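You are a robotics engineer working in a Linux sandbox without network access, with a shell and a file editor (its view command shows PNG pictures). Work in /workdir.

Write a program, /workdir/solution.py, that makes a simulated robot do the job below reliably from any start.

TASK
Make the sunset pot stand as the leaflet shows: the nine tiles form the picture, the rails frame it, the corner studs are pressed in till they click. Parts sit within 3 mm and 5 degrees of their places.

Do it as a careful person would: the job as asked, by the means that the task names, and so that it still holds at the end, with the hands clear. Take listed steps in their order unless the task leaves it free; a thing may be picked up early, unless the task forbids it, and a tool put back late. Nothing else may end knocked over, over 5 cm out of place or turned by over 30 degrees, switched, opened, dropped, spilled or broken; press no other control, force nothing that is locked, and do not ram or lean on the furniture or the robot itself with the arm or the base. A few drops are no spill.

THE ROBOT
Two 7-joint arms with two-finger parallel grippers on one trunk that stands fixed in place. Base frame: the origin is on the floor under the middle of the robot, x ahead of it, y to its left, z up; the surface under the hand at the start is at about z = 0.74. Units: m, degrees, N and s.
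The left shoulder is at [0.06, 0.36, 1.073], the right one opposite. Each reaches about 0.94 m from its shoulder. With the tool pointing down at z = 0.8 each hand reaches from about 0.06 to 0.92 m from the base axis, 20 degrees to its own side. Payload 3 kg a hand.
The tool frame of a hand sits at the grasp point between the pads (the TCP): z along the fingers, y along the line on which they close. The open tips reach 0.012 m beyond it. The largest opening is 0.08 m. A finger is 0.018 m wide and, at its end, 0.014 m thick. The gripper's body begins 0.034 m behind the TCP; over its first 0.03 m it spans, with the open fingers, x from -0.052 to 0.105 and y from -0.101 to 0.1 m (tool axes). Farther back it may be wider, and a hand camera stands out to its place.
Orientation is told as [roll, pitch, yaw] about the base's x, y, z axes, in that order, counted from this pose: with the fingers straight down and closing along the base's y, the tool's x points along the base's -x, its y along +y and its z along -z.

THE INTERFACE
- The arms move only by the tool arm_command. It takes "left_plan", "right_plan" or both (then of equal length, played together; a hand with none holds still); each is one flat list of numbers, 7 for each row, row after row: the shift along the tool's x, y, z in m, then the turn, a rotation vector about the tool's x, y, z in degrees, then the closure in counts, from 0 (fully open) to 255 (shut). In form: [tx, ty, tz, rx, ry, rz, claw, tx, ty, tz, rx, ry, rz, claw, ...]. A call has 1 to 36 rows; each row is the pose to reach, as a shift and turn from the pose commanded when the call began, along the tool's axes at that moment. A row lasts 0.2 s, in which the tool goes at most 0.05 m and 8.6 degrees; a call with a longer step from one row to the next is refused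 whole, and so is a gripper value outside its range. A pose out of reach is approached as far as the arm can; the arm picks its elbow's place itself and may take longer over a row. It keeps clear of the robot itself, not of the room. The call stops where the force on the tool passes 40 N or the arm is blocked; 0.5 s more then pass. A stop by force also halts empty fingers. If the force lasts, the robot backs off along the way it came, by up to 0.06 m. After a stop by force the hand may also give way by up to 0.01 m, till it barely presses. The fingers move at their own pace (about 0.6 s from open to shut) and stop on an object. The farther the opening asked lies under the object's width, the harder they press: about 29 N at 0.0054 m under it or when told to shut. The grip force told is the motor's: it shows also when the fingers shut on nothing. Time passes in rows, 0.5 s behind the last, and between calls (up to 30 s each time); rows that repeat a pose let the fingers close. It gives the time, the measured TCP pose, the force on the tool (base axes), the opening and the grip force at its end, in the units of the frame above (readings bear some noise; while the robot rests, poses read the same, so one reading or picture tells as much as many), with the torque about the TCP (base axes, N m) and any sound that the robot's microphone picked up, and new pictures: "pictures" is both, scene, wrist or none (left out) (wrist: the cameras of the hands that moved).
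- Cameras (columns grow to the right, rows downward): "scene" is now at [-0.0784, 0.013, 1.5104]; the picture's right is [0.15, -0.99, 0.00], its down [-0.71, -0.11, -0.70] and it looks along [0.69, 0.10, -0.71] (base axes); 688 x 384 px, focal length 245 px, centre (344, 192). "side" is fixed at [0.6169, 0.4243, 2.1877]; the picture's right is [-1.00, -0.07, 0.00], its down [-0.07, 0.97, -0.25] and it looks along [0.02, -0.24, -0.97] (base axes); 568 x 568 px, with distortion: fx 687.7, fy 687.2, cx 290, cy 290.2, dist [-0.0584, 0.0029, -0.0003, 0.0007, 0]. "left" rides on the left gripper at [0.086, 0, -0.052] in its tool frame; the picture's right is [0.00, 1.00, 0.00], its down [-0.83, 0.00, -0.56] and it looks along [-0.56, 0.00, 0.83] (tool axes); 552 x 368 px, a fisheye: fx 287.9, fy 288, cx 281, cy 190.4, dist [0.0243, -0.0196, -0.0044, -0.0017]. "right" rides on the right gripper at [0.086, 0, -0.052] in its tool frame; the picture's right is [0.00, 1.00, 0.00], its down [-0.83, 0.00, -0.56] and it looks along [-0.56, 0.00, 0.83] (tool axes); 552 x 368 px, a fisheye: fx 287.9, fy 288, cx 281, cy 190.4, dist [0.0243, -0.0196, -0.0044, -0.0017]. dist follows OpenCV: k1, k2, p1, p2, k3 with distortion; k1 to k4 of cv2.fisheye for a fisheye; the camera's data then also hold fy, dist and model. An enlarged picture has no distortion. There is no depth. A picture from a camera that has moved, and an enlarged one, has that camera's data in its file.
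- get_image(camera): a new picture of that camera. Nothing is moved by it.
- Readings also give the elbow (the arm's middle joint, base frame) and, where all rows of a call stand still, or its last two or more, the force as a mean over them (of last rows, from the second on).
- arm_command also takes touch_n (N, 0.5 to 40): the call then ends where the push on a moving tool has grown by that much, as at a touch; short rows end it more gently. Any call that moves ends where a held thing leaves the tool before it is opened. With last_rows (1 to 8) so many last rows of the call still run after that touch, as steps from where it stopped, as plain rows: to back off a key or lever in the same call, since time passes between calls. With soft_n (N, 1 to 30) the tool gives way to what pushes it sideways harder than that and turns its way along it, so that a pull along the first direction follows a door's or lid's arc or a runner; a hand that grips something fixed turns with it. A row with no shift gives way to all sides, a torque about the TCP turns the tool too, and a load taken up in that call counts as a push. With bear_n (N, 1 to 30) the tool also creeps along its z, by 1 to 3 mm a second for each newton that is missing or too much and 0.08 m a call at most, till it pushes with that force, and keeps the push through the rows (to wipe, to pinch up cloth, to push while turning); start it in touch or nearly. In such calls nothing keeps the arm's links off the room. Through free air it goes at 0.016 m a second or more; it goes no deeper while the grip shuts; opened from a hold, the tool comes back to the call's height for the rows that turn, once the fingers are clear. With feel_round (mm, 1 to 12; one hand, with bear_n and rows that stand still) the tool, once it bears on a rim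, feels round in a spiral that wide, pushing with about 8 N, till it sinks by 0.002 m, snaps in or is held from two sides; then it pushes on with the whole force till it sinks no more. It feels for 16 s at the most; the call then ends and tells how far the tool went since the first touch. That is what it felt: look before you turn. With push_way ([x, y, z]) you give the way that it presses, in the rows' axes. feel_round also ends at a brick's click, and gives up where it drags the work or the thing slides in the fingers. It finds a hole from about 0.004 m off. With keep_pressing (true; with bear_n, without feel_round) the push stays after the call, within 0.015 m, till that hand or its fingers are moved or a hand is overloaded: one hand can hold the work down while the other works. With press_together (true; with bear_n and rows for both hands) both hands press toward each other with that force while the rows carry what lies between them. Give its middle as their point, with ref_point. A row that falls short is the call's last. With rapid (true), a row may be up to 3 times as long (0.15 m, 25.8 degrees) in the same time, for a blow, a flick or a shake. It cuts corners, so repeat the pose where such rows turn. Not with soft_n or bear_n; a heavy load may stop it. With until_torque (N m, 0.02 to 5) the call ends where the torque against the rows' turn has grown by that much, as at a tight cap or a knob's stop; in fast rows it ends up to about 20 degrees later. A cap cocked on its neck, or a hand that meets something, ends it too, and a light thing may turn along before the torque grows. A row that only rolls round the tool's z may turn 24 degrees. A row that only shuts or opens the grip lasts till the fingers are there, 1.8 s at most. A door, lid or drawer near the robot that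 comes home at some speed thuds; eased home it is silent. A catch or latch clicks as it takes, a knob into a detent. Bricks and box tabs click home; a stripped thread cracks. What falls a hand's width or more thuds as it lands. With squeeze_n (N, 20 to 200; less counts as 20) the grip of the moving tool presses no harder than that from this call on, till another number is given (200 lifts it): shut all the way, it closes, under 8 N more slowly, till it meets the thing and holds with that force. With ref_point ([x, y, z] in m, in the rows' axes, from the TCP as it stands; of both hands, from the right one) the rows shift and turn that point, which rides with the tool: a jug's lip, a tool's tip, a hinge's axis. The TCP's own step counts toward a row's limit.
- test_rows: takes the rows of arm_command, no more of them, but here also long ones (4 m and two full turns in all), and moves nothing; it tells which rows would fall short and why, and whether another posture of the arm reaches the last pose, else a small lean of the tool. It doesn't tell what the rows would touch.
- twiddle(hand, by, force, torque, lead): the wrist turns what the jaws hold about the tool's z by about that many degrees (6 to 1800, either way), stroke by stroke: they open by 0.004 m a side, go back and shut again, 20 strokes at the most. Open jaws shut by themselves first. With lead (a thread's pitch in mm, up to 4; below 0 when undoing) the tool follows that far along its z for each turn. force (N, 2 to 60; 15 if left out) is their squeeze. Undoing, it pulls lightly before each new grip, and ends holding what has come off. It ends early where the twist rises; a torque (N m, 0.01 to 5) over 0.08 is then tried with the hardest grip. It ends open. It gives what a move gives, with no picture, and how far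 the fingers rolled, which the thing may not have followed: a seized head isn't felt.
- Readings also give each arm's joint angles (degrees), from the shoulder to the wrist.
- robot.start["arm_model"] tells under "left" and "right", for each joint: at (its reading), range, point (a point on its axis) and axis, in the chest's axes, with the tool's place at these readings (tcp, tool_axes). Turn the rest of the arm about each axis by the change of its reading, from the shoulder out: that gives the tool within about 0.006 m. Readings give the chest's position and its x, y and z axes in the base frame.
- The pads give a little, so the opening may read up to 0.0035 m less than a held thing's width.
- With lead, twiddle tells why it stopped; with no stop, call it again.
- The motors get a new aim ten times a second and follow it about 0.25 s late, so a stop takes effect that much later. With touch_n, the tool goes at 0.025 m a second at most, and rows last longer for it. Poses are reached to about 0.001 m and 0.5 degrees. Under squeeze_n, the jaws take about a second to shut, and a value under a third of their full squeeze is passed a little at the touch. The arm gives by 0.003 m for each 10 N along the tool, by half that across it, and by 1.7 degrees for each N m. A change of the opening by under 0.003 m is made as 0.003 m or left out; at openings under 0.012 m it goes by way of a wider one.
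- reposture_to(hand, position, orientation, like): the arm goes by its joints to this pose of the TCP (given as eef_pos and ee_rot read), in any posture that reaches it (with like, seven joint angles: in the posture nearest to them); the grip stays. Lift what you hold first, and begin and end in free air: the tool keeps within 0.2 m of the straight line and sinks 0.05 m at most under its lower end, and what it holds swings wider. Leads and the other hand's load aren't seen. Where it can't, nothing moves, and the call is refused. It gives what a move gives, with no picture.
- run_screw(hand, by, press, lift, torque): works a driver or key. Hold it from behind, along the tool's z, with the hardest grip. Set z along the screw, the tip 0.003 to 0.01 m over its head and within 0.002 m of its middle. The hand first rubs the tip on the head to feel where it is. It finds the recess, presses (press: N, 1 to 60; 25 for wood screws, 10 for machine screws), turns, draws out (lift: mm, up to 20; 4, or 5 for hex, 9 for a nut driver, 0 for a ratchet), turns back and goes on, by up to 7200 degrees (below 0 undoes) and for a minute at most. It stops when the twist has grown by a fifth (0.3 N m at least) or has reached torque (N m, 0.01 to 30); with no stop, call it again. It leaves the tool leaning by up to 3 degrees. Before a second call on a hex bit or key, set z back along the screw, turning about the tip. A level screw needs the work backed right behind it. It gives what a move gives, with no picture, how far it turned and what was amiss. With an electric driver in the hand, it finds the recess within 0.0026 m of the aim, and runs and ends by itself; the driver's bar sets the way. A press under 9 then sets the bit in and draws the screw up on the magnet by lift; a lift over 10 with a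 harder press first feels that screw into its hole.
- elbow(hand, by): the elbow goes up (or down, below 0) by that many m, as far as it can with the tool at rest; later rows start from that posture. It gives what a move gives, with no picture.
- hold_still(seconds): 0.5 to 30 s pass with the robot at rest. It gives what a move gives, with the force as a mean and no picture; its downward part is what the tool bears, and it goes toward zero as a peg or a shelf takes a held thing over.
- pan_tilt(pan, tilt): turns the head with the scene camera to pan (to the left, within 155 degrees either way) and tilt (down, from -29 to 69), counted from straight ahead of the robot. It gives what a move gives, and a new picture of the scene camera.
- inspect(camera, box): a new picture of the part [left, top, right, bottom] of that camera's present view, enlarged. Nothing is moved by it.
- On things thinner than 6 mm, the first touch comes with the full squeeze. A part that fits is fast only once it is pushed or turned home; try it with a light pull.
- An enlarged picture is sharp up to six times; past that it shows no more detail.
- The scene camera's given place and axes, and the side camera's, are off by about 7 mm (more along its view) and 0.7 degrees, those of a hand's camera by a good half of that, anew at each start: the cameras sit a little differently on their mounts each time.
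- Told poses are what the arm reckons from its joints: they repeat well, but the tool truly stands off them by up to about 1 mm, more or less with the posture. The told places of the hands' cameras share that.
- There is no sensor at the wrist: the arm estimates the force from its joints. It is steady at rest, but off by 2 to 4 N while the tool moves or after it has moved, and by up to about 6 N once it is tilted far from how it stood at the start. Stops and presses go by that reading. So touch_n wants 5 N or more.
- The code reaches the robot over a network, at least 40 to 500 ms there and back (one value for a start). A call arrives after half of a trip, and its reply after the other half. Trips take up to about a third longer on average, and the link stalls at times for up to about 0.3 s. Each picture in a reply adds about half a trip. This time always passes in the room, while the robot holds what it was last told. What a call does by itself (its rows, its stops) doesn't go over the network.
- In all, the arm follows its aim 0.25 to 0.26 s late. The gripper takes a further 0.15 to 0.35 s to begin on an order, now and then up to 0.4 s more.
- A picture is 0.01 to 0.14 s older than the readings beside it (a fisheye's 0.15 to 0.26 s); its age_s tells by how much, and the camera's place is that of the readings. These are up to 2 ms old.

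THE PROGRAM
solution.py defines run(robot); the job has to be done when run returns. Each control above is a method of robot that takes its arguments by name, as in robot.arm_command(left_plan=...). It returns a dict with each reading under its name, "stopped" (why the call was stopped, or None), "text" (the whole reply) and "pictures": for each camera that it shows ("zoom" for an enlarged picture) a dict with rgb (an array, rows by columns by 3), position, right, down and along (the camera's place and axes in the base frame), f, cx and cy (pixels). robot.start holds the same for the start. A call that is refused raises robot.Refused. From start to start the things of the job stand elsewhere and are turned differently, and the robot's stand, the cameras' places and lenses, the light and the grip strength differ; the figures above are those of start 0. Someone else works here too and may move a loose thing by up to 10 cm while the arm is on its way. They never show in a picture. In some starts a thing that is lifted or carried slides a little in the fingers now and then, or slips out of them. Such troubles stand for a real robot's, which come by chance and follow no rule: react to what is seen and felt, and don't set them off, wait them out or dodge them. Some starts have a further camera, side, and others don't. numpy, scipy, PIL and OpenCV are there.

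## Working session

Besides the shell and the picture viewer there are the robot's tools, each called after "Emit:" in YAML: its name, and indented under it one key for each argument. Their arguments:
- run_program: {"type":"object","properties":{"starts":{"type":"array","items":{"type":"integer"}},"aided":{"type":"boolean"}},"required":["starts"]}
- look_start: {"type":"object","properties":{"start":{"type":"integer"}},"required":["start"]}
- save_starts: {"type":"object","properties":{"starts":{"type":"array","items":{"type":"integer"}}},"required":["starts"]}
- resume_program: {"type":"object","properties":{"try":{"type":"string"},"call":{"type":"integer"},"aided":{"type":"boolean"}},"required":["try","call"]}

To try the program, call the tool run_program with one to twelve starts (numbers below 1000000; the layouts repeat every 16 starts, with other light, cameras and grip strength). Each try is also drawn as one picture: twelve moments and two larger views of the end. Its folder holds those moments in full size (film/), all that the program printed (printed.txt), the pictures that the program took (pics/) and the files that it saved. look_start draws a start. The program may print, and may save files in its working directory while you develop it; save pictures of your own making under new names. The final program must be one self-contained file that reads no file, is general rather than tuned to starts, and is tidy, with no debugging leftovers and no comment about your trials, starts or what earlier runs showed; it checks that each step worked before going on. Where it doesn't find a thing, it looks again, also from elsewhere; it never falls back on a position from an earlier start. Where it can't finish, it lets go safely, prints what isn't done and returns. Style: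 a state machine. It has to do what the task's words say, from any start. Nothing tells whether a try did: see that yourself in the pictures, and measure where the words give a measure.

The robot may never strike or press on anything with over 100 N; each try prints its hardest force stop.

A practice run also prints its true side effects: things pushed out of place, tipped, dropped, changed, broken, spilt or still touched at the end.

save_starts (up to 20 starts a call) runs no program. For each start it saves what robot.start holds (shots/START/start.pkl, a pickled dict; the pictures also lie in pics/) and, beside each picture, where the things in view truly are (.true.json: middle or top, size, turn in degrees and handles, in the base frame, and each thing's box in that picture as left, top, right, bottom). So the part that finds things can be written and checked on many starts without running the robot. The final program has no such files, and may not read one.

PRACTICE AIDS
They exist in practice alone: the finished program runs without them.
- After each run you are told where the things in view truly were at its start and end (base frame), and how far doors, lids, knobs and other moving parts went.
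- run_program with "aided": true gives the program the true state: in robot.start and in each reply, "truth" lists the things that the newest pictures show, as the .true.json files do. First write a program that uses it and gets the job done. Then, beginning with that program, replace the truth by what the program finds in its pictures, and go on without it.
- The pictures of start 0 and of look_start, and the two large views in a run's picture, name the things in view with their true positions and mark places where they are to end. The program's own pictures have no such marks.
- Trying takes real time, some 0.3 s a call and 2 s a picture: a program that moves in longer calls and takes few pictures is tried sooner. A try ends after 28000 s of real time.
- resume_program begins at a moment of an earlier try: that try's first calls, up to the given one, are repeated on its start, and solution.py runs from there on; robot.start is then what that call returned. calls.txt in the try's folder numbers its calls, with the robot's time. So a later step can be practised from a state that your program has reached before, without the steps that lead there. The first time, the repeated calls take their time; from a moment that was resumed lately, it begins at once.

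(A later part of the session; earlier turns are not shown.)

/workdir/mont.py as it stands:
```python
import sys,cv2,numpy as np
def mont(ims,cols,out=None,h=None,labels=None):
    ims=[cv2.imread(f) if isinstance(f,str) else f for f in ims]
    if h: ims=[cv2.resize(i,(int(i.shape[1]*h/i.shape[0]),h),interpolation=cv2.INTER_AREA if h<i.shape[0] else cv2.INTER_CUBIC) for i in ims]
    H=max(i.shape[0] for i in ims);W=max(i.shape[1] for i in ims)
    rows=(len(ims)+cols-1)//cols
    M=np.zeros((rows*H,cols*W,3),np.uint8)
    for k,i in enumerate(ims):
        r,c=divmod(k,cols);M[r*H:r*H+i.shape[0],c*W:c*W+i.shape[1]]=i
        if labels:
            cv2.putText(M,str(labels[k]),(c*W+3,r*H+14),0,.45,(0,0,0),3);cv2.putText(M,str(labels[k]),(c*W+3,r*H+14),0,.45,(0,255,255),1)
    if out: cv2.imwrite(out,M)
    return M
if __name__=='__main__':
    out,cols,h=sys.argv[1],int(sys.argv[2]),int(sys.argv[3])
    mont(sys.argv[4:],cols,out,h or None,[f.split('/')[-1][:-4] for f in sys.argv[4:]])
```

```bash
cd /workdir && cat src/70_planning*
```

```text
# --------------------------------------------------------------------------
# Choosing how to take a part and where to set it down
# --------------------------------------------------------------------------

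@dataclass(eq=False)
class Grasp:
    tool: np.ndarray   # in the part's frame
    depth: float       # of the fingertips under the part's top
    cost: float
    square: bool       # upright and central enough to fit the part into the stand


def pitched_tool(pitch, tip_z):
    """The tool over the origin, pitched about the line on which the fingers close, with its tips at this height."""
    tool = rigid(turn=(0, pitch, 0)) @ DOWN
    pad = fingers(0)[0].at(tool).corners()
    return shifted(tool, (-pad[:, 0].mean(), 0, tip_z - pad[:, 2].min()))


def make_grasps(kind, yaws, pitches, offsets, depths, square):
    length, _, top = kind.half
    grasps = []
    for pitch, offset, depth in product({*pitches, *np.negative(pitches)}, {*offsets, *np.negative(offsets)}, depths):
        tool = shifted(pitched_tool(pitch, top - depth), (offset, 0, 0))
        cost = (pitch / 25) ** 2 + 3 * (offset / length) ** 2 + (1 + abs(pitch) / 10) * (1 - depth / max(depths))
        if separation([box.at(tool) for box in HAND_BODY], kind.shape.boxes) > 0.004:
            grasps += [Grasp(level(0, 0, 0, yaw) @ tool, depth, cost, square(abs(pitch), abs(offset))) for yaw in yaws]
    return sorted(grasps, key=lambda grasp: grasp.cost)


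GRASPS = {
    TILES: make_grasps(TILES, (0, 90, 180, 270), (0, 12, 24, 36, 48), (0, 0.009, 0.018), (0.0045, 0.0065, 0.0085),
                       lambda pitch, offset: pitch <= 12 and offset <= 0.009),
    RAILS: make_grasps(RAILS, (0, 180), (0, 12, 24, 36, 46), (0, 0.01, 0.02, 0.04, 0.065), (0.004, 0.008, 0.013),
                       lambda pitch, offset: pitch == 0 and offset <= 0.02),
    STUDS: make_grasps(STUDS, (0, 90, 180, 270), (0, 12, 24, 36, 48, 126), (0, 0.005), (0.0075, 0.013),
                       lambda pitch, offset: pitch <= 12 and offset == 0)}

# How far over its place a part may be let go, where the fingers have no room beside it.
MOST_DROP = {TILES: 0.0056, RAILS: 0.003, STUDS: 0.0}
TIP_ROOM = 0.0007


@dataclass
class Errand:
    """One move of a part: to a place in the stand or, with no place, to a free spot."""
    arm: Arm
    part: Part
    grasp: Grasp
    opening: float
    cost: float
    goal: np.ndarray = None
    place: Place = None
    manner: str = "carry"   # or "swing" between the jaws, or "drag" or "press" with the fingertips on its top
    stroke: tuple = None    # the tool's pose and the opening at the end of a swing

    @property
    def tool(self):
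        return self.part.pose @ self.grasp.tool


def cheapest(errands):
    return min(filter(None, errands), key=lambda errand: errand.cost, default=None)


class Planner:
    def __init__(self, bench, arms):
        self.bench, self.arms = bench, arms
        self.failures = []   # the manner and the tool's pose of errands that went wrong

    def doubt(self, manner, tool):
        """A cost for trying again what has gone wrong."""
        offs = [apart(tool, pose) for failed, pose in self.failures if failed == manner]
        return sum(distance < 0.012 and (angle < 10 or manner != "carry") for distance, angle in offs)

    @staticmethod
    def near(boxes, pose):
        return [box for box in boxes if box.distance(pose[:3, 3]) < 0.2]

    @staticmethod
    def room(tool, kind, solids):
        """The widest useful opening at which the hand fits here, with a cost for tightness."""
        if separation([box.at(tool) for box in HAND_BODY], solids) < 0.005:
            return None
        for play, spare, cost in ((0.007, 0.003, 0), (0.004, 0.002, 0.5), (0.0025, 0.001, 1.5)):
            reach = [box.grown((spare, spare, 0)).at(tool) for box in fingers(kind.width + 2 * play)]
            if separation(reach, solids) > TIP_ROOM - spare * np.sin(np.radians(norm(lean_of(tool)))):
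                return kind.width + 2 * play, cost
        return None

    def picks(self, part, solids, square=False):
        """The ways to take the part as it lies, best first."""
        solids, found = self.near(solids, part.pose), []
        for grasp in GRASPS[part.kind]:
            tool = part.pose @ grasp.tool
            if square > grasp.square or norm(lean_of(tool)) > 56 or abs(tool[2, 1]) > 0.35:
                continue
            strains = {arm: arm.strain(tool) for arm in self.arms}
            room = min(strains.values()) < np.inf and self.room(tool, part.kind, solids)
            if room:
                cost = grasp.cost + room[1] + self.doubt("carry", tool)
                found += [Errand(arm, part, grasp, room[0], cost + strain) for arm, strain in strains.items()
                          if strain < np.inf]
        return sorted(found, key=lambda errand: errand.cost)

    def drop(self, tool, kind, solids, slack=0.0):
        """How far above this pose the hand has to let go, or None if that is too far."""
        for height in np.arange(0, MOST_DROP[kind] + slack + 1e-6, 0.0004):
            if separation(hand_boxes(raised(tool, height), kind.width + 0.007), solids) > TIP_ROOM:
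                return height
        return None

    def fitting(self, part, place, solids):
        """The best way to carry the part straight to its place."""
        best, goal = None, self.bench.base @ place.pose
        around = self.near(solids, goal)
        for pick, alike in product(self.picks(part, solids, square=True), part.kind.alike):
            tool = goal @ alike @ pick.grasp.tool
            if best and pick.cost >= best.cost:
                break
            cost = pick.cost + pick.arm.strain(tool) if tilt_of(alike) < 1 else np.inf
            drop = self.drop(tool, part.kind, around) if cost < np.inf else None
            if drop is not None:
                roll = pick.arm.posture(tool)[2] - pick.arm.posture(pick.tool)[2]
                cost += 300 * drop + abs(roll) / 600 + 0.5 * abs(part.middle[1] - pick.arm.shoulder[1])
                if not best or cost < best.cost:
                    best = replace(pick, cost=cost, goal=goal @ alike, place=place)
        return best

    def free_spots(self, part, solids, wish, tilt=0.0):
        """Poses on the board where the part could lie with room round it, the most wished first."""
        reach = BOARD_HALF - part.kind.width / 2 - 0.006
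        grid = product(np.linspace(-reach[0], reach[0], 15), np.linspace(-reach[1], reach[1], 38), [0])
        standing = [box for box in solids if box.corners()[:, 2].max() > self.bench.board_z + 0.002]
        for point in sorted(to_world(self.bench.board, list(grid)), key=wish):
            if clearance(standing, point[None] + (0, 0, 0.003)) < part.kind.width / 2 + 0.012:
                continue
            for yaw in range(0, 360, 30):
                pose = resting(part.kind.shape, level(*point, yaw) @ rigid(turn=(0, tilt, 0)), point[2])
                on_board = (abs(to_local(self.bench.board, to_world(pose, part.kind.shape.corners)))[:, :2] < BOARD_HALF).all()
                if on_board and separation(part.kind.shape.at(pose), standing) > 0.012:
                    yield pose

    def setting_down(self, part, solids, spots, worth, patience=40):
        """The best way to carry the part to one of these spots; worth gives the cost of going on from there."""
        picks, best, tried = self.picks(part, solids)[:24], None, 0
        for spot in spots if picks else ():
            around, options = self.near(solids, spot), []
            for pick in picks:
                tool = spot @ pick.grasp.tool
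                strain = pick.arm.strain(tool) if norm(lean_of(tool)) < 56 else np.inf
                room = strain < np.inf and self.room(tool, part.kind, around)
                if room:
                    cost = pick.cost + strain + room[1] + apart(spot, part.pose)[1] / 200
                    options.append(replace(pick, goal=spot, cost=cost))
                    break
            for option in options:
                option.cost += worth(replace(part, pose=spot))
                best = option if option.cost < (best.cost if best else np.inf) else best
                tried += 1 if best else 0.1
            if tried > patience:
                break
        return best

    def presses(self, part, solids):
        """The ways to lay the fingertips on the part's top."""
        half = part.kind.half
        for arm, pitch, back, flip in product(self.arms, (0, 20, 32, 44), (0, 0.012, 0.024), (0, 180)):
            outward = unit((part.middle - arm.shoulder) * (1, 1, 0))
            spot = *np.clip(-back * outward @ part.pose[:3, :2], 0.007 - half[:2], half[:2] - 0.007), half[2]
            yaw = np.degrees(np.arctan2(outward[1], outward[0])) if pitch else yaw_of(part.pose) + 90
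            tool = tool_pose((0, 0, 0), yaw + flip, pitch * np.cross(outward, (0, 0, 1))[:2])
            tip = to_world(tool, (-PAD_HALF * np.sign(round(tool[2, 0], 3)), 0, TIP))
            tool = shifted(tool, to_world(part.pose, spot) - tip)
            opening = 0 if pitch else half[0] / 2
            cost = arm.strain(tool) + pitch / 30 + 40 * back + (0 if pitch else tilt_of(part.pose) / 4)
            body = [box.at(tool) for box in HAND_BODY]
            if cost < np.inf and separation(body, solids + part.boxes) > 0.012:
                yield Errand(arm, part, Grasp(inverse(part.pose) @ tool, 0, 0, False), opening, cost, manner="drag")

    def dragging(self, part, solids, goals):
        """The best way to drag the part to one of these goals, each given with a cost."""
        best, presses = None, list(self.presses(part, solids))
        for (goal, worth), press in product(goals, presses):
            tool = slide(part.pose, goal) @ press.tool
            cost = press.cost + worth + press.arm.strain(tool) + self.doubt("drag", press.tool)
            if cost < (best.cost if best else np.inf) and separation([box.at(tool) for box in HAND_BODY], solids) > 0.012:
                best = replace(press, goal=goal, cost=cost)
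        return best

    def drawing_near(self, part, solids):
        """A drag that brings a part from the edge of the arms' reach to where it can be taken."""
        neighbours = [box for other in self.bench.loose if other is not part for box in other.boxes] + self.bench.stand()
        goals, as_it_lies = [], min((pick.cost for pick in self.picks(part, solids)), default=np.inf)
        for heading in (180, 150, 210):
            for distance in np.arange(0.01, 0.075, 0.01):
                shift = to_world(level(0, 0, 0, heading), (distance, 0, 0))
                goal = self.bench.at_rest(part.kind.shape, shifted(part.pose, shift))
                if separation(part.kind.shape.at(goal), neighbours) < 0.003 or goal[2, 3] > part.middle[2] + 0.007:
                    break
                if tilt_of(goal) < 1 and tilt_of(self.bench.at_rest(part.kind.shape, shifted(goal, (0.008, 0, 0)))) < 1:
                    pick = cheapest(self.picks(replace(part, pose=goal), solids))
                    if pick and pick.cost < as_it_lies - 1:
                        goals.append((goal, pick.cost + 10 * distance + abs(heading - 180) / 100))
        return self.dragging(part, solids, goals)

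    def clearing_leaflet(self, part, solids):
        """A drag of a rail along its length, if it lies too near to the leaflet to be swung."""
        for shift in sorted(0.03 * np.arange(-4, 5), key=abs):
            goal = part.pose @ level(shift, 0, 0)
            boxes = RAIL.at(raised(goal, 0.003))
            on_table = self.bench.table.distance(boxes[0].corners()).max() < 0.025
            if on_table and separation(boxes, solids) > 0 and separation(boxes, [self.bench.leaflet.wall]) > 0.042:
                return self.dragging(part, solids, [(goal, 0)]) if shift else None
        return None

    def swinging(self, part, solids):
        """A stroke that turns a far rail toward the line of the arm, so that a leaning hand can take its end."""
        depth, errands = 0.0055, []

        def straddle(skew):
            """The opening at which jaws that stand askew touch the rail, and how far apart along it they do."""
            secant, slope = 1 / np.cos(np.radians(skew)), abs(np.tan(np.radians(skew)))
            return 2 * (RAIL_HALF * secant + depth * slope), 2 * (RAIL_HALF * slope + depth * secant)

        for arm, turn, skew, swing, pitch, pivot in product(
                self.arms, RAILS.alike, (30, 45, 60, 66), (10, 17, 25), (30, 38, 45), (-0.015, 0, 0.012, 0.024)):
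            end = part.pose @ turn @ level(-RAIL_HALF_LENGTH, 0, 0)
            ahead, left, _ = -to_local(end, arm.shoulder)
            if not swing < abs(np.degrees(np.arctan2(left, ahead))) < 110:
                continue
            skew, swing = np.copysign((skew, swing), left)
            swung = end @ level(pivot, 0, 0, swing) @ level(-pivot, 0, 0)
            (wide, long), (narrow, short) = straddle(skew), straddle(skew - swing)
            jaws = pitched_tool(-pitch, RAIL_HALF - depth) @ QUARTER_TURNS[2]
            first = end @ level(0.008 + long / 2, 0, 0, skew) @ jaws
            last = swung @ level(0.008 + long - short / 2, 0, 0, skew - swing) @ jaws
            goal, opening = swung @ inverse(end) @ part.pose, wide + 0.012
            cost = arm.strain(first) + arm.strain(last) + self.doubt("swing", first) + (abs(skew) - 20 * abs(swing)) / 100
            if (cost < np.inf and separation(RAIL.at(raised(goal, 0.003)), solids) > 0
                    and separation(hand_boxes(first, opening) + hand_boxes(last, opening), solids) > 0):
                grasp = Grasp(inverse(part.pose) @ first, depth, 0, False)
                errands.append(Errand(arm, part, grasp, opening, cost, goal, manner="swing", stroke=(last, narrow)))
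        return cheapest(errands)

    def pressing(self, part, place):
        """The handiest way to press on a part that lies in its place."""
        def cost(press):
            distance, angle = apart(press.arm.pose, press.tool)
            return press.cost + 2 * distance + angle / 400 + self.doubt("press", press.tool)

        presses = self.presses(part, self.bench.solids(part))
        return cheapest(replace(press, manner="press", place=place, cost=cost(press) - 2) for press in presses)

    def direct(self, place, parts):
        """The best single move that fills the place."""
        errands = []
        for part in filter(place.takes, parts):
            solids, lying = self.bench.solids(part), inverse(self.bench.base) @ part.pose
            distance, angle = apart(place.seat(lying), lying)
            errands.append(self.fitting(part, place, solids))
            if part.kind is not TILES and place.filled_by(lying):
                errands.append(self.pressing(part, place))
            elif part.kind is not STUDS and distance < 0.012 and angle < 20:
                errands.append(self.dragging(part, solids, [(self.bench.base @ place.seat(lying), 0)]))
        return cheapest(errand and replace(errand, place=place) for errand in errands)

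    def relay(self, place):
        """A move that brings a part to where it can be taken for the place."""
        target = (self.bench.base @ place.pose)[:3, 3]
        for part in sorted(filter(place.takes, self.bench.loose), key=lambda part: norm(part.middle - target)):
            solids = self.bench.solids(part)

            def worth(moved):
                onward = self.fitting(moved, place, solids)
                return onward.cost if onward else np.inf

            def wish(point):
                return norm(point - target) + 0.5 * norm(point - part.middle) + 0.3 * point[0]

            errand = self.setting_down(part, solids, self.free_spots(part, solids, wish), worth)
            if part.kind is not STUDS and (not errand or errand.grasp.cost > 2):
                errand = self.drawing_near(part, solids) or errand
            if part.kind is RAILS and not errand and not self.picks(part, self.bench.ground()):
                errand = self.clearing_leaflet(part, solids) or self.swinging(part, solids)
            if part.kind is STUDS and not errand and tilt_of(part.pose) > 100:
                errand = self.setting_down(part, solids, self.free_spots(part, solids, wish, STUD_LEAN), lambda moved: 0)
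            if errand:
                return errand
        return None

    def removal(self, part, site):
        """A carry that takes the part off the site, to where it is easy to take again."""
        solids = self.bench.solids(part)

        def worth(moved):
            return min((pick.cost for pick in self.picks(moved, solids + site, square=True)), default=8.0)

        def wish(point):
            return norm(point - part.middle) + 2 * max(point[0] - 0.78, 0) + 2 * max(0.17 - abs(point[1]), 0)

        return self.setting_down(part, solids, self.free_spots(part, solids + site, wish), worth)

    def unloading(self, arm):
        """Where the hand can set down what it holds, however that sits in the fingers."""
        solids, grasp = self.bench.solids(), Grasp(inverse(arm.load.pose), 0, 0, False)
        for tilt in (0, STUD_LEAN) if arm.load.kind is STUDS else (0,):
            for spot in self.free_spots(arm.load, solids, lambda point: norm(point - arm.pose[:3, 3]) + 0.5 * point[0], tilt):
                tool = raised(spot @ grasp.tool, 0.002)
                if arm.strain(tool) < 1 and self.room(tool, arm.load.kind, solids):
                    return Errand(arm, arm.load.at(arm.pose), grasp, arm.opening, 0, spot)
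        return None
```

```bash
cd /workdir && cat src/80_job*
```

```text
# --------------------------------------------------------------------------
# The job, as a state machine: each state does one step and returns the next
# --------------------------------------------------------------------------

class Job:
    MOST_STEPS = 90   # that may pass without a further part built in

    def __init__(self, robot):
        self.link = Link(robot)
        self.head = Head(self.link)
        self.arms = [Arm(self.link, "left", 1), Arm(self.link, "right", -1)]
        self.bench = self.planner = self.errand = None
        self.home = None      # where the base stood at the start
        self.unsighted = []   # poses at which a hand camera could not make out a part
        self.searches = 0

    def run(self):
        state, steps, most_built = self.prepare, 0, 0
        while state:
            DEBUG_STATE(self, state)
            try:
                state = state()
            except Trouble as trouble:
                print(f"In the step {state.__name__}: {trouble}.")
                state = self.recover
            steps += 1
            if self.bench and len(self.bench.built) > most_built:
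                steps, most_built = 0, len(self.bench.built)
            if state and steps > self.MOST_STEPS:
                state = self.give_up

    # ---- helpers

    @property
    def site(self):
        """Where the base stands while it is built on: at the board's near edge, within reach all round."""
        across = to_local(self.bench.board, self.home[:3, 3])[1]
        return self.bench.board @ level(BASE_HALF + 0.002 - BOARD_HALF[0], across, BASE_HEIGHT)

    def route(self, arm, target):
        if not self.bench:
            return arm.route(target)
        return arm.route(target, max(self.bench.skyline(), self.bench.board_z + STUD_HEIGHT) + 0.013,
                         [self.bench.leaflet.wall])

    def park(self, but=None):
        for arm in self.arms:
            if arm is not but and apart(arm.pose, arm.rest)[0] > 0.01:
                arm.move(*self.route(arm, arm.rest))
                if arm.swivel > 0.06:
                    arm.raise_elbow()

    def travel(self, arm, target):
        self.park(but=arm if arm.load or arm.swivel < 0.1 else None)
        arm.move(*self.route(arm, target))

    def nearest_arm(self, pose):
        return min(self.arms, key=lambda arm: norm(pose[:3, 3] - arm.shoulder))

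    def table_views(self, board):
        fields = (block(0.24, 0.2, -BOARD_THICK, 0).at(board @ level(0, y, 0)) for y in (0.38, 0.05, -0.28))
        return [self.head.look(field.corners()) for field in fields]

    def hover(self, point, turn, height):
        """Bring the nearer hand, open, over the point or as near to that as it reaches."""
        arm = self.nearest_arm(level(*point))
        tool = level(*point, turn * arm.side) @ tool_pose((0.05 - 0.65 * height, 0, height))
        while arm.strain(tool) > 0.5 and tool[0, 3] > 0.45:
            tool = shifted(tool, (-0.02, 0, 0))
        arm.opening = WIDEST_GAP
        self.travel(arm, tool)
        return arm

    def look_at_base(self, arm, around):
        """Look at the stand round this pose, and measure the base."""
        view = arm.look(block(0.105, 0.105, 0, 0.025).at(around).corners())
        if arm.load:
            view.blockers += [box.grown(0.001) for box in arm.load.at(arm.pose).boxes]
        if not self.bench.follow_base(view):
            raise Trouble("the base is not where it was")
        return view

    def look_at_load(self, arm):
        """Measure how the part sits in the fingers."""
        load, play = arm.load, np.diag([0.0015, 0.0003, 0.0015, 0.4, 2.0, 0.4])
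        view = arm.look(load.at(arm.pose).surroundings(0.012)).within(arm.pose)
        fit = best_fit(view, load.kind.shape, load.pose, (play / 3, play, play * (4, 1, 3, 1, 5, 1)))
        if not fit.passes(0.5):
            raise Trouble(f"the {load.kind.name} is not to be made out in the fingers")
        load.pose = fit.pose

    def confirm(self, places):
        """Look at these places from close by, and from a second side if the part does not seem to lie right."""
        bench = self.bench
        for place in (place for place in places if place.kind is not STUDS):
            seat, found = bench.base @ place.pose, False
            for turn in (-20, -110):
                view = self.look_at_base(self.hover(seat[:3, 3], turn, 0.1), seat)
                found |= bench.follow_built(view, place)
                if found and place.filled_by(bench.built[place].pose):
                    break
            if not found:
                del bench.built[place]
                bench.take_stock([view], [place.kind])

    def let_go(self, arm):
        part, arm.load = arm.load.at(arm.pose), None
        self.bench.loose.append(part)
        arm.set_gap(part.kind.width + 0.007)
        return part

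    # ---- states: getting to know the bench

    def prepare(self):
        self.park()
        self.head.mount = np.eye(4)
        for pan in (4, -10, 18):
            rough = spot_empty_base(self.head.aim(pan, 42))
            if rough is not None:
                self.home = fit_bare_base(self.head.look(base_corners(rough, 0.035)), rough)
                return self.calibrate
        raise Trouble("the base is not to be seen")

    def calibrate(self):
        sightings = []
        for arm in self.arms:
            sightings.append(calibrate_hand(arm, sightings[0] if sightings else self.home))
            self.park()
        if apart(*sightings)[0] > 0.005:
            raise Trouble("the base has moved")
        self.home = between(*sightings, 0.5)
        DEBUG("home", sightings[0][:3, 3] * 1000, sightings[1][:3, 3] * 1000)
        calibrate_head(self.head, self.home)
        return self.read_leaflet

    def read_leaflet(self):
        whole = View(self.head.whole, self.head.mount)
        rough = spot_board(whole, self.home)
        views = self.table_views(rough)
        board = fit_shape(views, BOARD, rough, freedom(0.006, 0.5), BASE.at(self.home))
        DEBUG("board", rough[:3, 3] * 1000, board.pose[:3, 3] * 1000, yaw_of(board.pose), board.share)
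        leaflet = Leaflet.read(self.head.look(to_world(board.pose, [(0.22, 0.28, -0.03), (0.3, -0.33, 0.2)])))
        if not leaflet or board.share < 0.4:
            raise Trouble("the leaflet or the board is not to be seen")
        self.bench = Bench(spot_table(whole, board.pose), board.pose, leaflet, self.home)
        self.planner = Planner(self.bench, self.arms)
        self.bench.take_stock(views, KINDS)
        return self.search if self.bench.missing() else self.choose

    def look_at_stand(self):
        """With the hands out of the way, measure the base. Returns the places at which the part seems amiss."""
        bench = self.bench
        self.park()
        view = self.head.look(base_corners(bench.base, 0.03))
        if not bench.follow_base(view):
            rough = spot_rim(self.head.look(base_corners(bench.base, 0.16)), bench.board)
            view = self.head.look(base_corners(rough, 0.03))
            if not bench.follow_base(view, rough):
                raise Trouble("the base is not to be seen")
        return bench.doubtful(view, bench.built)

    def survey(self):
        """Look at everything anew with the head camera."""
        bench, amiss = self.bench, self.look_at_stand()
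        kinds = [kind for kind in KINDS if any(place.kind is kind for place in bench.open_places())]
        bench.take_stock(self.table_views(bench.board), kinds)
        on_top = [box for part in bench.loose for box in part.boxes]
        self.confirm(place for place in amiss if separation(bench.built[place].at(bench.base).boxes, on_top) > 0.02)
        return self.search if bench.missing() else self.choose

    def search(self):
        """Look for missing parts with the hand cameras, from another side each time."""
        bench = self.bench
        turn = (0, -70, 40, -130)[self.searches % 4]
        self.searches += 1
        for y, x in product((0.05, -0.15, -0.35, 0.25, 0.45), (-0.11, 0.11)):
            field = bench.board @ level(x, y, 0)
            arm = self.hover(field[:3, 3], turn, 0.2)
            bench.take_stock([arm.look(block(0.14, 0.17, 0, 0).at(field).corners())], bench.missing())
            if not bench.missing():
                break
        return self.choose

    # ---- states: deciding what comes next

    def choose(self):
        bench, planner = self.bench, self.planner
        bench.sort_out()
        self.errand, places = None, bench.open_places()
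        if not places:
            return self.inspect
        places = [place for place in places if place.rank == places[0].rank]
        at_site = apart(bench.base, self.site)[0] < 0.015 or (bench.built and bench.base[0, 3] < self.site[0, 3] + 0.015)
        site = bench.base if at_site else self.site
        margins = (0.002, 0.002) if at_site else (0.012, 0.02)
        swept = [block(*np.add(BASE_HALF, margins), -0.03, 0.03).at(between(bench.base, site, share)) for share in (0.5, 1)]
        in_the_way = [part for part in bench.loose if separation(part.boxes, swept) < 0]
        if not at_site and not in_the_way:
            return self.fetch_base

        def options():
            for part in sorted(in_the_way, key=lambda part: -part.middle[2]):
                yield from (planner.direct(place, [part]) for place in places if at_site and place.takes(part))
                yield planner.removal(part, swept)
            if at_site:
                yield from (planner.direct(place, bench.loose) for place in places)
                yield from (planner.relay(place) for place in places)
            wanted = in_the_way or [part for part in bench.loose if any(place.takes(part) for place in places)]
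            for part in wanted:
                ring = block(0.11, 0.11, -0.03, 0.03).at(level(*part.middle))
                crowd = [other for other in bench.loose if other is not part and separation(other.boxes, [ring]) < 0]
                for other in sorted(crowd, key=lambda other: separation(other.boxes, part.boxes)):
                    yield planner.removal(other, swept + [ring])

        self.errand = next(filter(None, options()), None)
        if not self.errand:
            raise Trouble(f"no way is open to fit {places[0]}")
        return self.sight

    # ---- states: moving the base

    def fetch_base(self):
        """Draw the base by its near rim to where the hands reach all of it from above."""
        bench, arm, opening = self.bench, self.nearest_arm(self.bench.base), 0.013
        straddle = tool_pose((-GROOVE_MIDDLE - (FINGER_THICK + opening) / 2, 0, TIP - 0.003), -90 * arm.side)
        grip = tool_pose((-(BASE_HALF + RIM_INNER) / 2, 0, TIP - 0.003), -90 * arm.side)
        arm.opening = opening
        self.travel(arm, raised(bench.base @ straddle, 0.09))
        self.look_at_base(arm, bench.base)
        arm.move(raised(bench.base @ straddle, 0.01), pace=0.5)
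        if arm.move(bench.base @ straddle, pace=0.05, touch=6) or not arm.grip(BASE_HALF - RIM_INNER):
            raise Trouble("the fingers did not get hold of the base's rim")
        blocked = arm.move(self.site @ grip, pace=0.11, touch=14)
        bench.base = slide(bench.base @ grip, arm.pose) @ bench.base
        arm.set_gap(opening)
        arm.move(raised(arm.pose, 0.09))
        self.look_at_base(arm, bench.base)
        if blocked:
            raise Trouble("something is in the base's way")
        return self.choose

    def return_base(self):
        """Push the finished stand to where the base stood at the start; a long push stops short of that."""
        bench, arm = self.bench, self.nearest_arm(self.bench.base)
        pusher = tool_pose((-BASE_HALF - PAD_HALF, 0, TIP + 0.004 - BASE_HEIGHT))
        arm.opening = 0.07
        self.travel(arm, raised(bench.base @ pusher, 0.1))
        self.look_at_base(arm, bench.base)
        way = to_local(bench.base, self.home[:3, 3])[0]
        DEBUG("way", to_local(bench.base, self.home[:3, 3]) * 1000, yaw_of(bench.base) - yaw_of(self.home))
        if way < 0.001:
            return self.finish
        start = bench.base @ shifted(pusher, (-0.005, 0, 0))
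        end = self.home @ shifted(pusher, (-0.012 * (way > 0.02), 0, 0))
        arm.move(raised(start, 0.035), pace=0.5)
        if arm.move(start, end, pace=0.11 if way > 0.02 else 0.05, touch=22):
            raise Trouble("something is in the stand's way")
        bench.base = end @ inverse(pusher)
        arm.move(shifted(arm.pose, (-0.005, 0, 0)), shifted(arm.pose, (-0.005, 0, 0.04)), pace=0.2)
        return self.return_base

    # ---- states: moving a part

    def sight(self):
        """Hold the hand over the part and measure it from close by."""
        errand, bench = self.errand, self.bench
        arm, part, expected = errand.arm, errand.part, errand.part.pose
        arm.opening = WIDEST_GAP
        self.travel(arm, raised(errand.tool, 0.065))
        if bench.on_stand(part):
            self.look_at_base(arm, part.pose)
        if not bench.follow_part(arm.look(part.surroundings(0.016)), part):
            self.unsighted.append(part.pose)
            if sum(apart(pose, part.pose)[0] < 0.003 for pose in self.unsighted) < 3:
                return self.find_again
        if np.greater(apart(part.pose, expected), (0.005, 5)).any() or part in bench.placed_tiles():
            return self.choose
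        return {"carry": self.pick, "drag": self.drag, "swing": self.swing, "press": self.press_home}[errand.manner]

    def touch_top(self):
        """Lay the fingertips on the part. Returns how much higher than expected its top is."""
        arm, tool = self.errand.arm, self.errand.tool
        arm.set_gap(self.errand.opening)
        arm.move(raised(tool, 0.008), pace=0.3)
        if not arm.move(raised(tool, -0.012), pace=0.03, touch=6):
            raise Trouble(f"the fingertips did not meet the {self.errand.part.kind.name}")
        return arm.pose[2, 3] - tool[2, 3]

    def drag(self):
        """Slide the part under the fingertips."""
        errand, arm = self.errand, self.errand.arm
        self.touch_top()
        start, end = arm.pose, slide(errand.part.pose, errand.goal) @ arm.pose
        count = min(int(max(np.divide(apart(start, end), (0.003, 2)))) + 4, 30)
        arm.press(6, *(between(start, end, min(k / count, 1)) for k in range(1, count + 3)))
        arm.withdraw()
        errand.part.pose = errand.goal
        return self.check_part

    def swing(self):
        """Straddle a rail's end askew, and turn it by shutting the jaws part of the way."""
        errand, arm = self.errand, self.errand.arm
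        arm.opening = errand.opening
        arm.move(raised(errand.tool, 0.02), pace=0.4)
        if arm.move(errand.tool, pace=0.06, touch=7) and apart(arm.pose, errand.tool)[0] > 0.002:
            raise Trouble("the fingers met something beside the rail")
        tool, gap = errand.stroke
        arm.move(tool, pace=0.04, touch=10)
        arm.set_gap(gap)
        arm.set_gap(gap + 0.008)
        arm.withdraw()
        errand.part.pose = errand.goal
        return self.check_part

    def pick(self):
        errand = self.errand
        arm, part, tool = errand.arm, errand.part, errand.tool
        arm.opening = errand.opening
        arm.move(raised(tool, 0.025), pace=0.4)
        self.bench.loose.remove(part)
        if arm.move(tool, pace=0.08, touch=7) and apart(arm.pose, tool)[0] > 0.002:
            raise Trouble(f"the fingers met something beside the {part.kind.name}")
        arm.settle(tool, (0.0015, 0.0015, 0.0005 if errand.grasp.depth < 0.005 else 0.001))
        if not arm.grip(part.kind.width):
            raise Trouble(f"the fingers missed the {part.kind.name}")
        arm.load = replace(part, pose=inverse(errand.grasp.tool))
        arm.move(raised(tool, 0.008), raised(tool, 0.03), pace=0.25)
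        self.look_at_load(arm)
        if errand.grasp.depth - (arm.load.pose - inverse(errand.grasp.tool))[2, 3] < 0.0025:
            print(f"The {part.kind.name} has slid toward the fingertips, and is put back.")
            errand.goal, errand.place = part.pose, None
        return self.fit_in if errand.place else self.set_down

    def set_down(self):
        errand, arm = self.errand, self.errand.arm
        self.travel(arm, raised(errand.goal @ inverse(arm.load.pose), 0.03))
        with suppress(Trouble):
            self.look_at_load(arm)
        tool = errand.goal @ inverse(arm.load.pose)
        arm.move(raised(tool, 0.02), pace=0.3)
        arm.move(tool, pace=0.06, touch=7)
        errand.part = self.let_go(arm)
        arm.move(raised(arm.pose, 0.03), pace=0.25)
        return self.check_part

    def fit_in(self):
        """Bring the part to its place from just outside, so that it cannot land on a neighbour."""
        errand, bench = self.errand, self.bench
        arm, place, kind = errand.arm, errand.place, errand.part.kind
        seat = place.seat(inverse(bench.base) @ errand.goal)

        def tool(out, up):
            return bench.base @ shifted(seat, place.outward * out + (0, 0, up)) @ inverse(arm.load.pose)

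        def feel_along(*steps):
            if arm.move(*(tool(*step) for step in steps), pace=0.04, touch=7):
                raise Trouble(f"{place} met something on its way in")

        self.travel(arm, tool(0 if kind is TILES else -0.025, 0.04))
        self.look_at_base(arm, bench.base @ seat)
        out = bench.room_outside(place)
        arm.move(tool(out, 0.03), tool(out, 0.017 if kind is TILES else 0.023), pace=0.3)
        self.look_at_load(arm)
        drop = self.planner.drop(tool(0, 0), kind, bench.solids(), slack=0.002)
        if drop is None or arm.posture(tool(0, 0))[0] > arm.FULL_STRETCH:
            raise Trouble(f"the {kind.name} sits badly in the fingers")
        if kind is TILES:
            feel_along((out, 0.014), (out, drop + 0.002), (0, drop + 0.0008))
            arm.settle(tool(0, drop + 0.0005), (0.0006, 0.0006, 0.0008))
        elif kind is RAILS:
            feel_along((out, 0.019), (out, 0.0065), (-0.0004, 0.0065), (0, 0.0058))
            arm.settle(tool(0, 0.0058), (0.0008, 0.0005, 0.0012))
            arm.move(tool(0, drop), pace=0.02)
        else:
            feel_along((out, 0.019), (out, 0.011), (-0.0002, 0.007), (-0.0002, 0.0058))
            arm.settle(tool(-0.0002, 0.0058), (0.0005, 0.0005, 0.0012))
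            arm.move(tool(-0.0002, 0.001), pace=0.02, touch=6)
            if arm.pose[2, 3] > tool(0, 0.0032)[2, 3]:
                arm.press(10, feel_round=2)
        DEBUG("off", (arm.pose[:3, 3] - tool(0, drop)[:3, 3]) * 1000, turn_of(arm.pose @ inverse(tool(0, drop))), arm.reading("force"), drop)
        part = self.let_go(arm)
        arm.withdraw()
        part.pose = bench.base @ seat
        if kind is TILES:
            bench.build_in(place, part)
            return self.check_stand
        self.errand = self.planner.pressing(part, place)
        return self.press_home if self.errand and self.errand.arm is arm else self.choose

    def press_home(self):
        """Press a rail down into the groove, or a stud till it clicks, and feel how high it stands."""
        errand, bench = self.errand, self.bench
        arm, place, part = errand.arm, errand.place, errand.part
        part.pose = bench.base @ place.seat(inverse(bench.base) @ part.pose)
        arm.opening = errand.opening
        self.travel(arm, raised(errand.tool, 0.025))
        proud, clicked = self.touch_top(), self.link.clicked
        DEBUG("proud", proud * 1000, norm(lean_of(errand.tool)))
        if proud > (0.0032 if part.kind is STUDS else 0.0013):
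            clicked |= arm.press(10, feel_round=3)
        if part.kind is STUDS:
            clicked = clicked or arm.press(30) or arm.press(30, *[arm.pose] * 10)
        proud = arm.pose[2, 3] - errand.tool[2, 3]
        DEBUG("proud", proud * 1000)
        arm.withdraw()
        if not clicked and not -0.003 < proud < (0.0007 if part.kind is STUDS else 0.0013):
            raise Trouble(f"{place} stands {1000 * proud:.1f} mm higher than it should")
        bench.build_in(place, part)
        return self.check_stand

    # ---- states: checking

    def check_part(self):
        """See where a part that was dragged or set down has come to lie."""
        arm, part = self.errand.arm, self.errand.part
        arm.opening = WIDEST_GAP
        arm.move(raised(arm.pose, 0.035), pace=0.3)
        if self.bench.on_stand(part):
            self.look_at_base(arm, part.pose)
        return self.choose if self.bench.follow_part(arm.look(part.surroundings(0.02)), part) else self.find_again

    def find_again(self):
        """Look round a part that does not lie as it was thought to."""
        bench, part = self.bench, self.errand.part
        count = len(bench.loose)
        bench.loose.remove(part)
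        bench.take_stock([self.errand.arm.look(part.surroundings(0.06))], [part.kind], [part.pose])
        if len(bench.loose) < count:
            raise Trouble(f"the {part.kind.name} is not where it should be")
        return self.choose

    def check_stand(self):
        """See that the part lies in its place."""
        arm, place, bench = self.errand.arm, self.errand.place, self.bench
        arm.opening = WIDEST_GAP
        arm.move(raised(arm.pose, bench.base[2, 3] + 0.1 - arm.pose[2, 3]), pace=0.6)
        view = self.look_at_base(arm, bench.base @ place.pose)
        self.confirm(bench.doubtful(view, [place]))
        return self.survey if bench.missing() else self.choose

    def inspect(self):
        """Check the whole stand before it is pushed out of easy reach."""
        self.confirm(self.look_at_stand())
        self.bench.sort_out()
        return self.choose if self.bench.open_places() else self.return_base

    def finish(self):
        self.look_at_stand()
        DEBUG("FINAL", (self.bench.base[:3, 3] - self.home[:3, 3]) * 1000, yaw_of(self.bench.base) - yaw_of(self.home))
        worst = max(apart(place.pose, part.pose)[0] for place, part in self.bench.built.items())
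        print(f"The pot stand is built; its parts are seen within {1000 * worst:.1f} mm of their places.")
        return None

    # ---- states: when something goes wrong

    def recover(self):
        """Get the hands free and clear, setting down what they hold."""
        if not self.bench:
            return self.prepare
        failed, self.errand = self.errand, None
        if failed:
            self.planner.failures.append((failed.manner, failed.tool))
        for arm in self.arms:
            if arm.load:
                arm.move(raised(arm.pose, 0.02), pace=0.2)
                self.errand = self.planner.unloading(arm)
                if self.errand:
                    return self.set_down
            self.free_hand(arm)
        return self.survey

    def free_hand(self, arm):
        """Lower what the hand holds onto whatever is under it, and take the hand up."""
        if arm.load:
            arm.move(raised(arm.pose, self.bench.board_z - BOARD_THICK - arm.pose[2, 3]), pace=0.06, touch=6)
            self.let_go(arm)
        if arm.pose[2, 3] < TABLE_Z + 0.08:
            arm.set_gap(min(arm.gap + 0.006, WIDEST_GAP))
            arm.withdraw()

    def give_up(self):
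        for arm in self.arms:
            with suppress(Trouble):
                self.free_hand(arm)
        with suppress(Trouble):
            self.park()
        left = self.bench.open_places() if self.bench else PLACES
        print("Not done:", ", ".join(map(str, left)) or "pushing the stand back to where the base stood")
        return None


def run(robot):
    Job(robot).run()
```

```bash
cd /workdir && cat tf2.sh tfind.py dev.py ed.py lg.sh; cat devtail.py | head -90
```

```text
python3 tfind.py 0 1 2 35 20 21 22 23 > v/a.txt 2>&1 & python3 tfind.py 24 25 27 28 29 30 31 B > v/b.txt 2>&1; wait; cat v/a.txt v/b.txt; python3 mont.py v/m.png 1 0 v/mA.png v/mB.png
from dev import *
import time,sys
LB=[];A=[];W=[];NAMES='gull cloud flock shore sail sun bow stern wave'.split()
for D in sorted(glob.glob('runs/00[67]_*')):
    L=pickle.load(open(D+'/log.pkl','rb'))
    if not L: continue
    i=int(D.split('start')[1]);t0=time.time()
    if len(sys.argv)>1 and str(i) not in sys.argv: continue
    v=View(L[5]['pic']);b=spot_empty_base(v)
    f=fit_shape([v],BASE,b,freedom(.005,1,.008,.7))
    B=level(.79,round(f.pose[1,3]/.05)*.05,.764)
    X=inverse(v.told)@B@inverse(f.pose)@v.told
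    V=[View(l['pic'],X) for l in L[1:4]]
    bo=shifted(B,(-.045,0,-.014))
    lf=Leaflet.read(View(L[4]['pic'],X))
    tb=spot_table(View(L[0]['pic'],X),bo)
    be=Bench(tb,bo,lf,B);be.take_stock(V,KINDS);P=be.loose
    pickle.dump((tb.pose,tb.half,bo,lf.wall.pose,lf.wall.half,B,[(p.kind.name,p.pose,p.face) for p in P]),open(f'v/bench{i%16}.pkl','wb'))
    msg=[];worst=0
    for t in truth(i):
        k=t['name'].split()[1];c=[p for p in P if p.kind.name==k]
        p=min(c,key=lambda p:norm(p.middle-t['centre']));e=norm(p.middle-t['centre'])*1e3
        dy=wrap(yaw_of(p.pose@level(0,0,0,-90*(k=='tile')))-t['yaw'],{'tile':360,'rail':180,'stud':90}[k]);dt=wrap(tilt_of(p.pose)-t['tilt'],90 if k=='rail' else 360)
        if e>3 or abs(dy)>3 or abs(dt)>3 or (k=='tile' and NAMES[p.face]!=t['name'].split()[0]): msg.append(f"{t['name']}{t['centre'][:2]} e{e:.0f} y{dy:.0f} t{dt:.0f}")
        else: worst=max(worst,e)
    c=to_local(bo,tb.corners())
    print(i,[sum(p.kind is k for p in P) for k in (TILES,RAILS,STUDS)],[float(round(min(p.quality for p in P if p.kind is k),2)) for k in (TILES,RAILS,STUDS)],f'{worst:.1f}mm {time.time()-t0:.0f}s',msg)
    A.append(np.vstack([np.hstack(lf.faces[3*r:3*r+3]) for r in range(3)])[...,::-1].astype(np.uint8))
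    for p in P:
        if p.kind is STUDS: LB.append(f'{i} {p.quality:.2f}');W.append(crop(min(V,key=lambda v:norm(v.project(p.middle)-v.size/2)),[(STUD,p.pose)],p.middle,.028,110))
mont(W,16,'v/mB.png' if 'B' in sys.argv else 'v/mA.png',h=90,labels=LB)
import glob as _g
exec(open('/workdir/head.py').read())
for _f in sorted(_g.glob('/workdir/src/[1-9]*.py')): exec(compile(open(_f).read(),_f,'exec'))
from mont import mont
from truth import truth
def draw(v,items,k=1,im=None):
    if im is None: im=cv2.resize(v.rgb[...,::-1],None,fx=k,fy=k,interpolation=cv2.INTER_CUBIC)
    for it in items:
        sh,pose=it[:2];col=it[2] if len(it)>2 else (255,0,255)
        P,hid=sh.outline(pose,v);P=P[~hid]
        for u in v.project(P):
            if abs(u).max()<5000: cv2.circle(im,tuple(((u+.5)*k*8-4).astype(int)),6,col,-1,cv2.LINE_AA,3)
    return im
def crop(v,items,P,r,size=200):
    u=v.project(np.array(P));h=r*v.f/to_local(v.pose,P)[2];k=size/2/h
    M=np.array([[k,0,size/2-k*u[0]],[0,k,size/2-k*u[1]]]);im=cv2.warpAffine(v.rgb[...,::-1],M,(size,size),flags=cv2.INTER_CUBIC)
    for it in items:
        sh,pose=it[:2];col=it[2] if len(it)>2 else (255,0,255)
        Q,hid=sh.outline(pose,v);Q=Q[~hid]
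        for w in v.project(Q)@M[:,:2].T+M[:,2]:
            if abs(w).max()<5000: cv2.circle(im,tuple((w*8).astype(int)),5,col,-1,cv2.LINE_AA,3)
    return im
RESUME=STOP=None
exec(open('/workdir/devtail.py').read())
import sys as _s;_D.out=_s.stdout
np.set_printoptions(precision=3,suppress=True,linewidth=180)
class Run:
    def __init__(s,pat):
        s.D=sorted(glob.glob(f'/workdir/runs/{pat}'))[-1];s.__dict__.update(pickle.load(open(s.D+'/rec.pkl','rb')))
        F=sorted(f for f in glob.glob(s.D+'/pics/*.png') if not f.split('/')[-1].startswith('000'));F.sort(key=lambda f:int(f.split('/')[-1].split('_')[0]))
        idx=[k for k,l in enumerate(s.log) if isinstance(l[2],dict) and l[2]['pictures']]
        s.file=dict(zip(idx,F[-len(idx):] if len(F)>=len(idx) else F));s.npics=(len(idx),len(F))
    def pic(s,k): return dict(list(s.log[k][2]['pictures'].values())[0],rgb=cv2.imread(s.file[k])[...,::-1].copy())
    def view(s,n):
        f=s.fits[n];v=View(s.pic(f['call']));v.pose=f['pose'];v.blockers=[Box(*b) for b in f['blockers']];return v
    def show(s,ns,size=300,cols=5,over=True,k=1.5):
        ims=[]
        for n in ns:
            f=s.fits[n];sh=globals()[f['shape']];v=s.view(n)
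            ims.append(cv2.resize(draw(v,[(sh,f['fit'])]*over),(size,size),interpolation=cv2.INTER_AREA) if sh in(BASE,RAIL) or not k else crop(v,[(sh,f['fit'])]*over,f['fit'][:3,3],k*norm(sh.corners[0]),size))
        mont(ims,cols,'/workdir/v/m.png',labels=[f"{n} {s.fits[n]['tag']}" for n in ns])
    def calls(s,a,b,h=None):
        for k in range(a,b):
            n,kw,r=s.log[k];hh=h or ('right' if 'right_plan' in kw else 'left')
            if isinstance(r,str):print(k,n,r);continue
            print(k,n[:7],len(kw.get(hh+'_plan',[]))//7,{a:b for a,b in kw.items() if 'plan' not in a and a!='box'},*[r.get(hh+x) for x in('_eef_pos','_force','_finger_gap','_grasp_force')],str(r['stopped'] or '')[:110],r.get('sound',''))
bench_of=_bench
import glob
def sub(n,*pairs):
    p=glob.glob(f'/workdir/src/{n}*.py')[0] if isinstance(n,int) else n;s=open(p).read()
    for a,b in zip(pairs[::2],pairs[1::2]):
        assert s.count(a)==1,(s.count(a),a[:70]);s=s.replace(a,b)
    open(p,'w').write(s)
def span(n,start,end,new):
    p=glob.glob(f'/workdir/src/{n}*.py')[0];s=open(p).read();assert s.count(start)==1,(s.count(start),start)
    a=s.index(start);b=s.index(end,a+1) if end else len(s);open(p,'w').write(s[:a]+new+s[b:])
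#!/bin/bash
# brief log: errands, troubles
grep -E '\] t=.* (sight|search|survey|fetch_base|return_base|finish|inspect)|>>>|Trace|Error' runs/$1/out.txt | sed -E 's/ real=[0-9]+//; s/ None at/ at/; s/ open [0-9.]+//; s/ +/ /g; s/\.[0-9]+( |\])/\1/g; s/sight //; s/ depth 0//' | cut -c1-140

# ======================= DEV HARNESS (not in the final program)
import pickle, time as _time, base64, zlib, traceback, os
np.set_printoptions(precision=2,suppress=True,linewidth=200)
class _D: out=None; log=[]; fits=[]; t0=_time.time(); n0=0; npic=0; state=''; dump=True; ids={}
def DEBUG(*a):
    print('   ',*[round(float(x),4) if isinstance(x,(float,np.floating)) else x for x in a],file=_D.out,flush=True)
def DEBUG_FIT(view,shape,prior,fit):
    import sys;F=sys._getframe(2);tag=F.f_code.co_name.replace('follow_','')
    if tag=='built': tag='check '+str(F.f_locals['place'])
    if not tag.startswith('check') or not fit.passes(.6) or apart(fit.pose,prior)[0]>.0016 or apart(fit.pose,prior)[1]>1.5: DEBUG(tag,f'#{len(_D.fits)}','d',(fit.pose[:3,3]-prior[:3,3])*1e3,'r',turn_of(fit.pose@inverse(prior)),f's {fit.share:.2f} w {fit.weakest:.2f} m {fit.merit:.2f} n {fit.count}')
    _D.fits.append(dict(tag=tag,call=_D.ids.get(id(view.rgb),len(_D.log)-1),pose=view.pose,f=view.f,centre=view.centre,shape={id(TILE):'TILE',id(RAIL):'RAIL',id(STUD):'STUD'}.get(id(shape),'BASE'),prior=prior,fit=fit.pose,share=fit.share,blockers=[(b.pose,b.half) for b in view.blockers]))
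_K=[TILES,RAILS,STUDS]
def _freeze(j):
    b=j.bench;P=lambda p:(_K.index(p.kind),p.pose,p.face)
    return dict(skews=[a.skew for a in j.arms],mounts=[j.head.mount]+[a.camera.mount for a in j.arms],home=j.home,table=(b.table.pose,b.table.half),board=b.board,base=b.base,wall=(b.leaflet.wall.pose,b.leaflet.wall.half),
      pic=np.uint8(np.vstack([np.hstack(b.leaflet.faces[3*r:3*r+3]) for r in range(3)])),loose=[P(p) for p in b.loose],built={PLACES.index(k):P(p) for k,p in b.built.items()})
def _bench(s):
    P=lambda t:Part(_K[t[0]],t[1],t[2])
    b=Bench(Box(*s['table']),s['board'],Leaflet(Box(*s['wall']),np.float32(s['pic'])),s['base']);b.loose=[P(t) for t in s['loose']];b.built={PLACES[k]:P(t) for k,t in s['built'].items()}
    return b
def DEBUG_STATE(j,state):
    n=state.__name__;e=j.errand;x=''
    if n=='sight': x=f"{e.manner} {e.arm.name} {e.part.kind.name} {e.part.face} at {e.part.middle*1000} tilt {tilt_of(e.part.pose):.0f} lean {norm(lean_of(e.part.pose@e.grasp.tool)):.0f} depth {e.grasp.depth} open {e.opening:.3f} cost {e.cost:.1f} -> {e.place or e.goal[:3,3]*1000}"
    print(f"[{len(_D.log)+_D.n0}] t={j.link.readings['time']:.0f} real={_time.time()-_D.t0:.0f} {n} {x}",file=_D.out,flush=True)
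    if j.bench and _D.dump:
        _D.states[len(_D.log)+_D.n0]=dict(_freeze(j),state=n) if n=='choose' or len(_D.log)+_D.n0 not in _D.states else _D.states[len(_D.log)+_D.n0]
    if STOP and eval(STOP): raise KeyboardInterrupt
class _Rec:
    def __init__(s,r): s.r=r;s.start=r.start;s.Refused=r.Refused
    def __getattr__(s,name):
        def f(**kw):
            try: r=getattr(s.r,name)(**kw)
            except s.Refused as e: _D.log.append((name,kw,str(e)));raise
            _D.log.append((name,kw,dict(r,pictures={k:{a:b for a,b in p.items() if a!='rgb'} for k,p in r.get('pictures',{}).items()})))
            for p in r.get('pictures',{}).values(): _D.ids[id(p['rgb'])]=len(_D.log)-1
            if r.get('stopped') or r.get('heard'): DEBUG('!',len(_D.log)+_D.n0,str(r.get('stopped'))[:90],r.get('heard'))
            return r
        return f
def run(robot):
    _D.out=open('out.txt','w');_D.states={};_D.log=[];_D.fits=[];_D.t0=_time.time()
    import builtins,sys
    globals()['print']=lambda *a,**k:(builtins.print(*a,**k),None if 'file' in k else builtins.print('>>>',*a,file=_D.out))
    try:
        j=Job(_Rec(robot))
        if RESUME:
            _D.n0,s=pickle.loads(zlib.decompress(base64.b64decode(RESUME)))
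            j.head.mount,j.arms[0].camera.mount,j.arms[1].camera.mount=s['mounts'];j.home=s['home'];j.bench=_bench(s);j.planner=Planner(j.bench,j.arms);j.prepare=j.choose
            for a,k in zip(j.arms,s['skews']):a.opening=a.gap;a.skew=k
        if 'EXPERIMENT' in globals(): EXPERIMENT(j)
        else: j.run()
    except KeyboardInterrupt: pass
    except Exception: traceback.print_exc(file=_D.out);builtins.print('CRASH, see out.txt')
    finally:
        pickle.dump(dict(start={k:v for k,v in robot.start.items() if k!='pictures'},log=_D.log,fits=_D.fits,states=_D.states,resume=RESUME),open('rec.pkl','wb'));_D.out.close()
```

```bash
cd /workdir && time bash tf2.sh; ls runs | tr '\n' ' '
```

```text
0 [9, 4, 4] [1.59, 0.7, 0.93] 1.1mm 16s []
1 [9, 4, 3] [1.57, 0.72, 1.05] 1.3mm 19s ['corner stud[0.552, -0.1] e110 y-39 t-72']
2 [9, 4, 4] [1.59, 0.71, 0.86] 0.9mm 19s []
35 [9, 4, 4] [1.55, 0.71, 0.92] 0.7mm 19s []
20 [9, 4, 4] [1.65, 0.69, 0.91] 0.8mm 17s []
21 [9, 4, 4] [1.58, 0.77, 0.97] 0.6mm 18s []
22 [9, 4, 4] [1.6, 0.7, 0.99] 0.4mm 17s []
23 [9, 4, 4] [1.58, 0.62, 0.95] 1.0mm 17s []
24 [9, 4, 4] [1.48, 0.66, 0.94] 1.1mm 19s []
25 [9, 4, 4] [1.62, 0.68, 0.92] 1.3mm 17s []
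27 [9, 4, 4] [1.54, 0.61, 0.92] 1.1mm 18s []
28 [9, 4, 4] [1.58, 0.61, 0.81] 0.6mm 21s []
29 [9, 4, 4] [1.65, 0.7, 0.99] 0.8mm 19s []
30 [9, 4, 4] [1.54, 0.6, 0.95] 1.8mm 20s []
31 [9, 4, 4] [1.62, 0.73, 0.96] 1.1mm 19s []
002_start0 003_start12 005_start11 006_start0 006_start1 006_start2 006_start35 007_start20 007_start21 007_start22 007_start23 007_start24 007_start25 007_start26 007_start27 007_start28 007_start29 007_start30 007_start31 008_start2 009_start29 010_start29 011_start0 011_start2 011_start20 011_start23 012_start0 012_start20 012_start23 012_start33 013_start0 013_start21 013_start23 013_start25 013_start27 013_start33 014_start0 014_start21 014_start23 014_start25 014_start27 014_start33 
real	2m22.426s
user	4m16.488s
sys	0m1.920s
```

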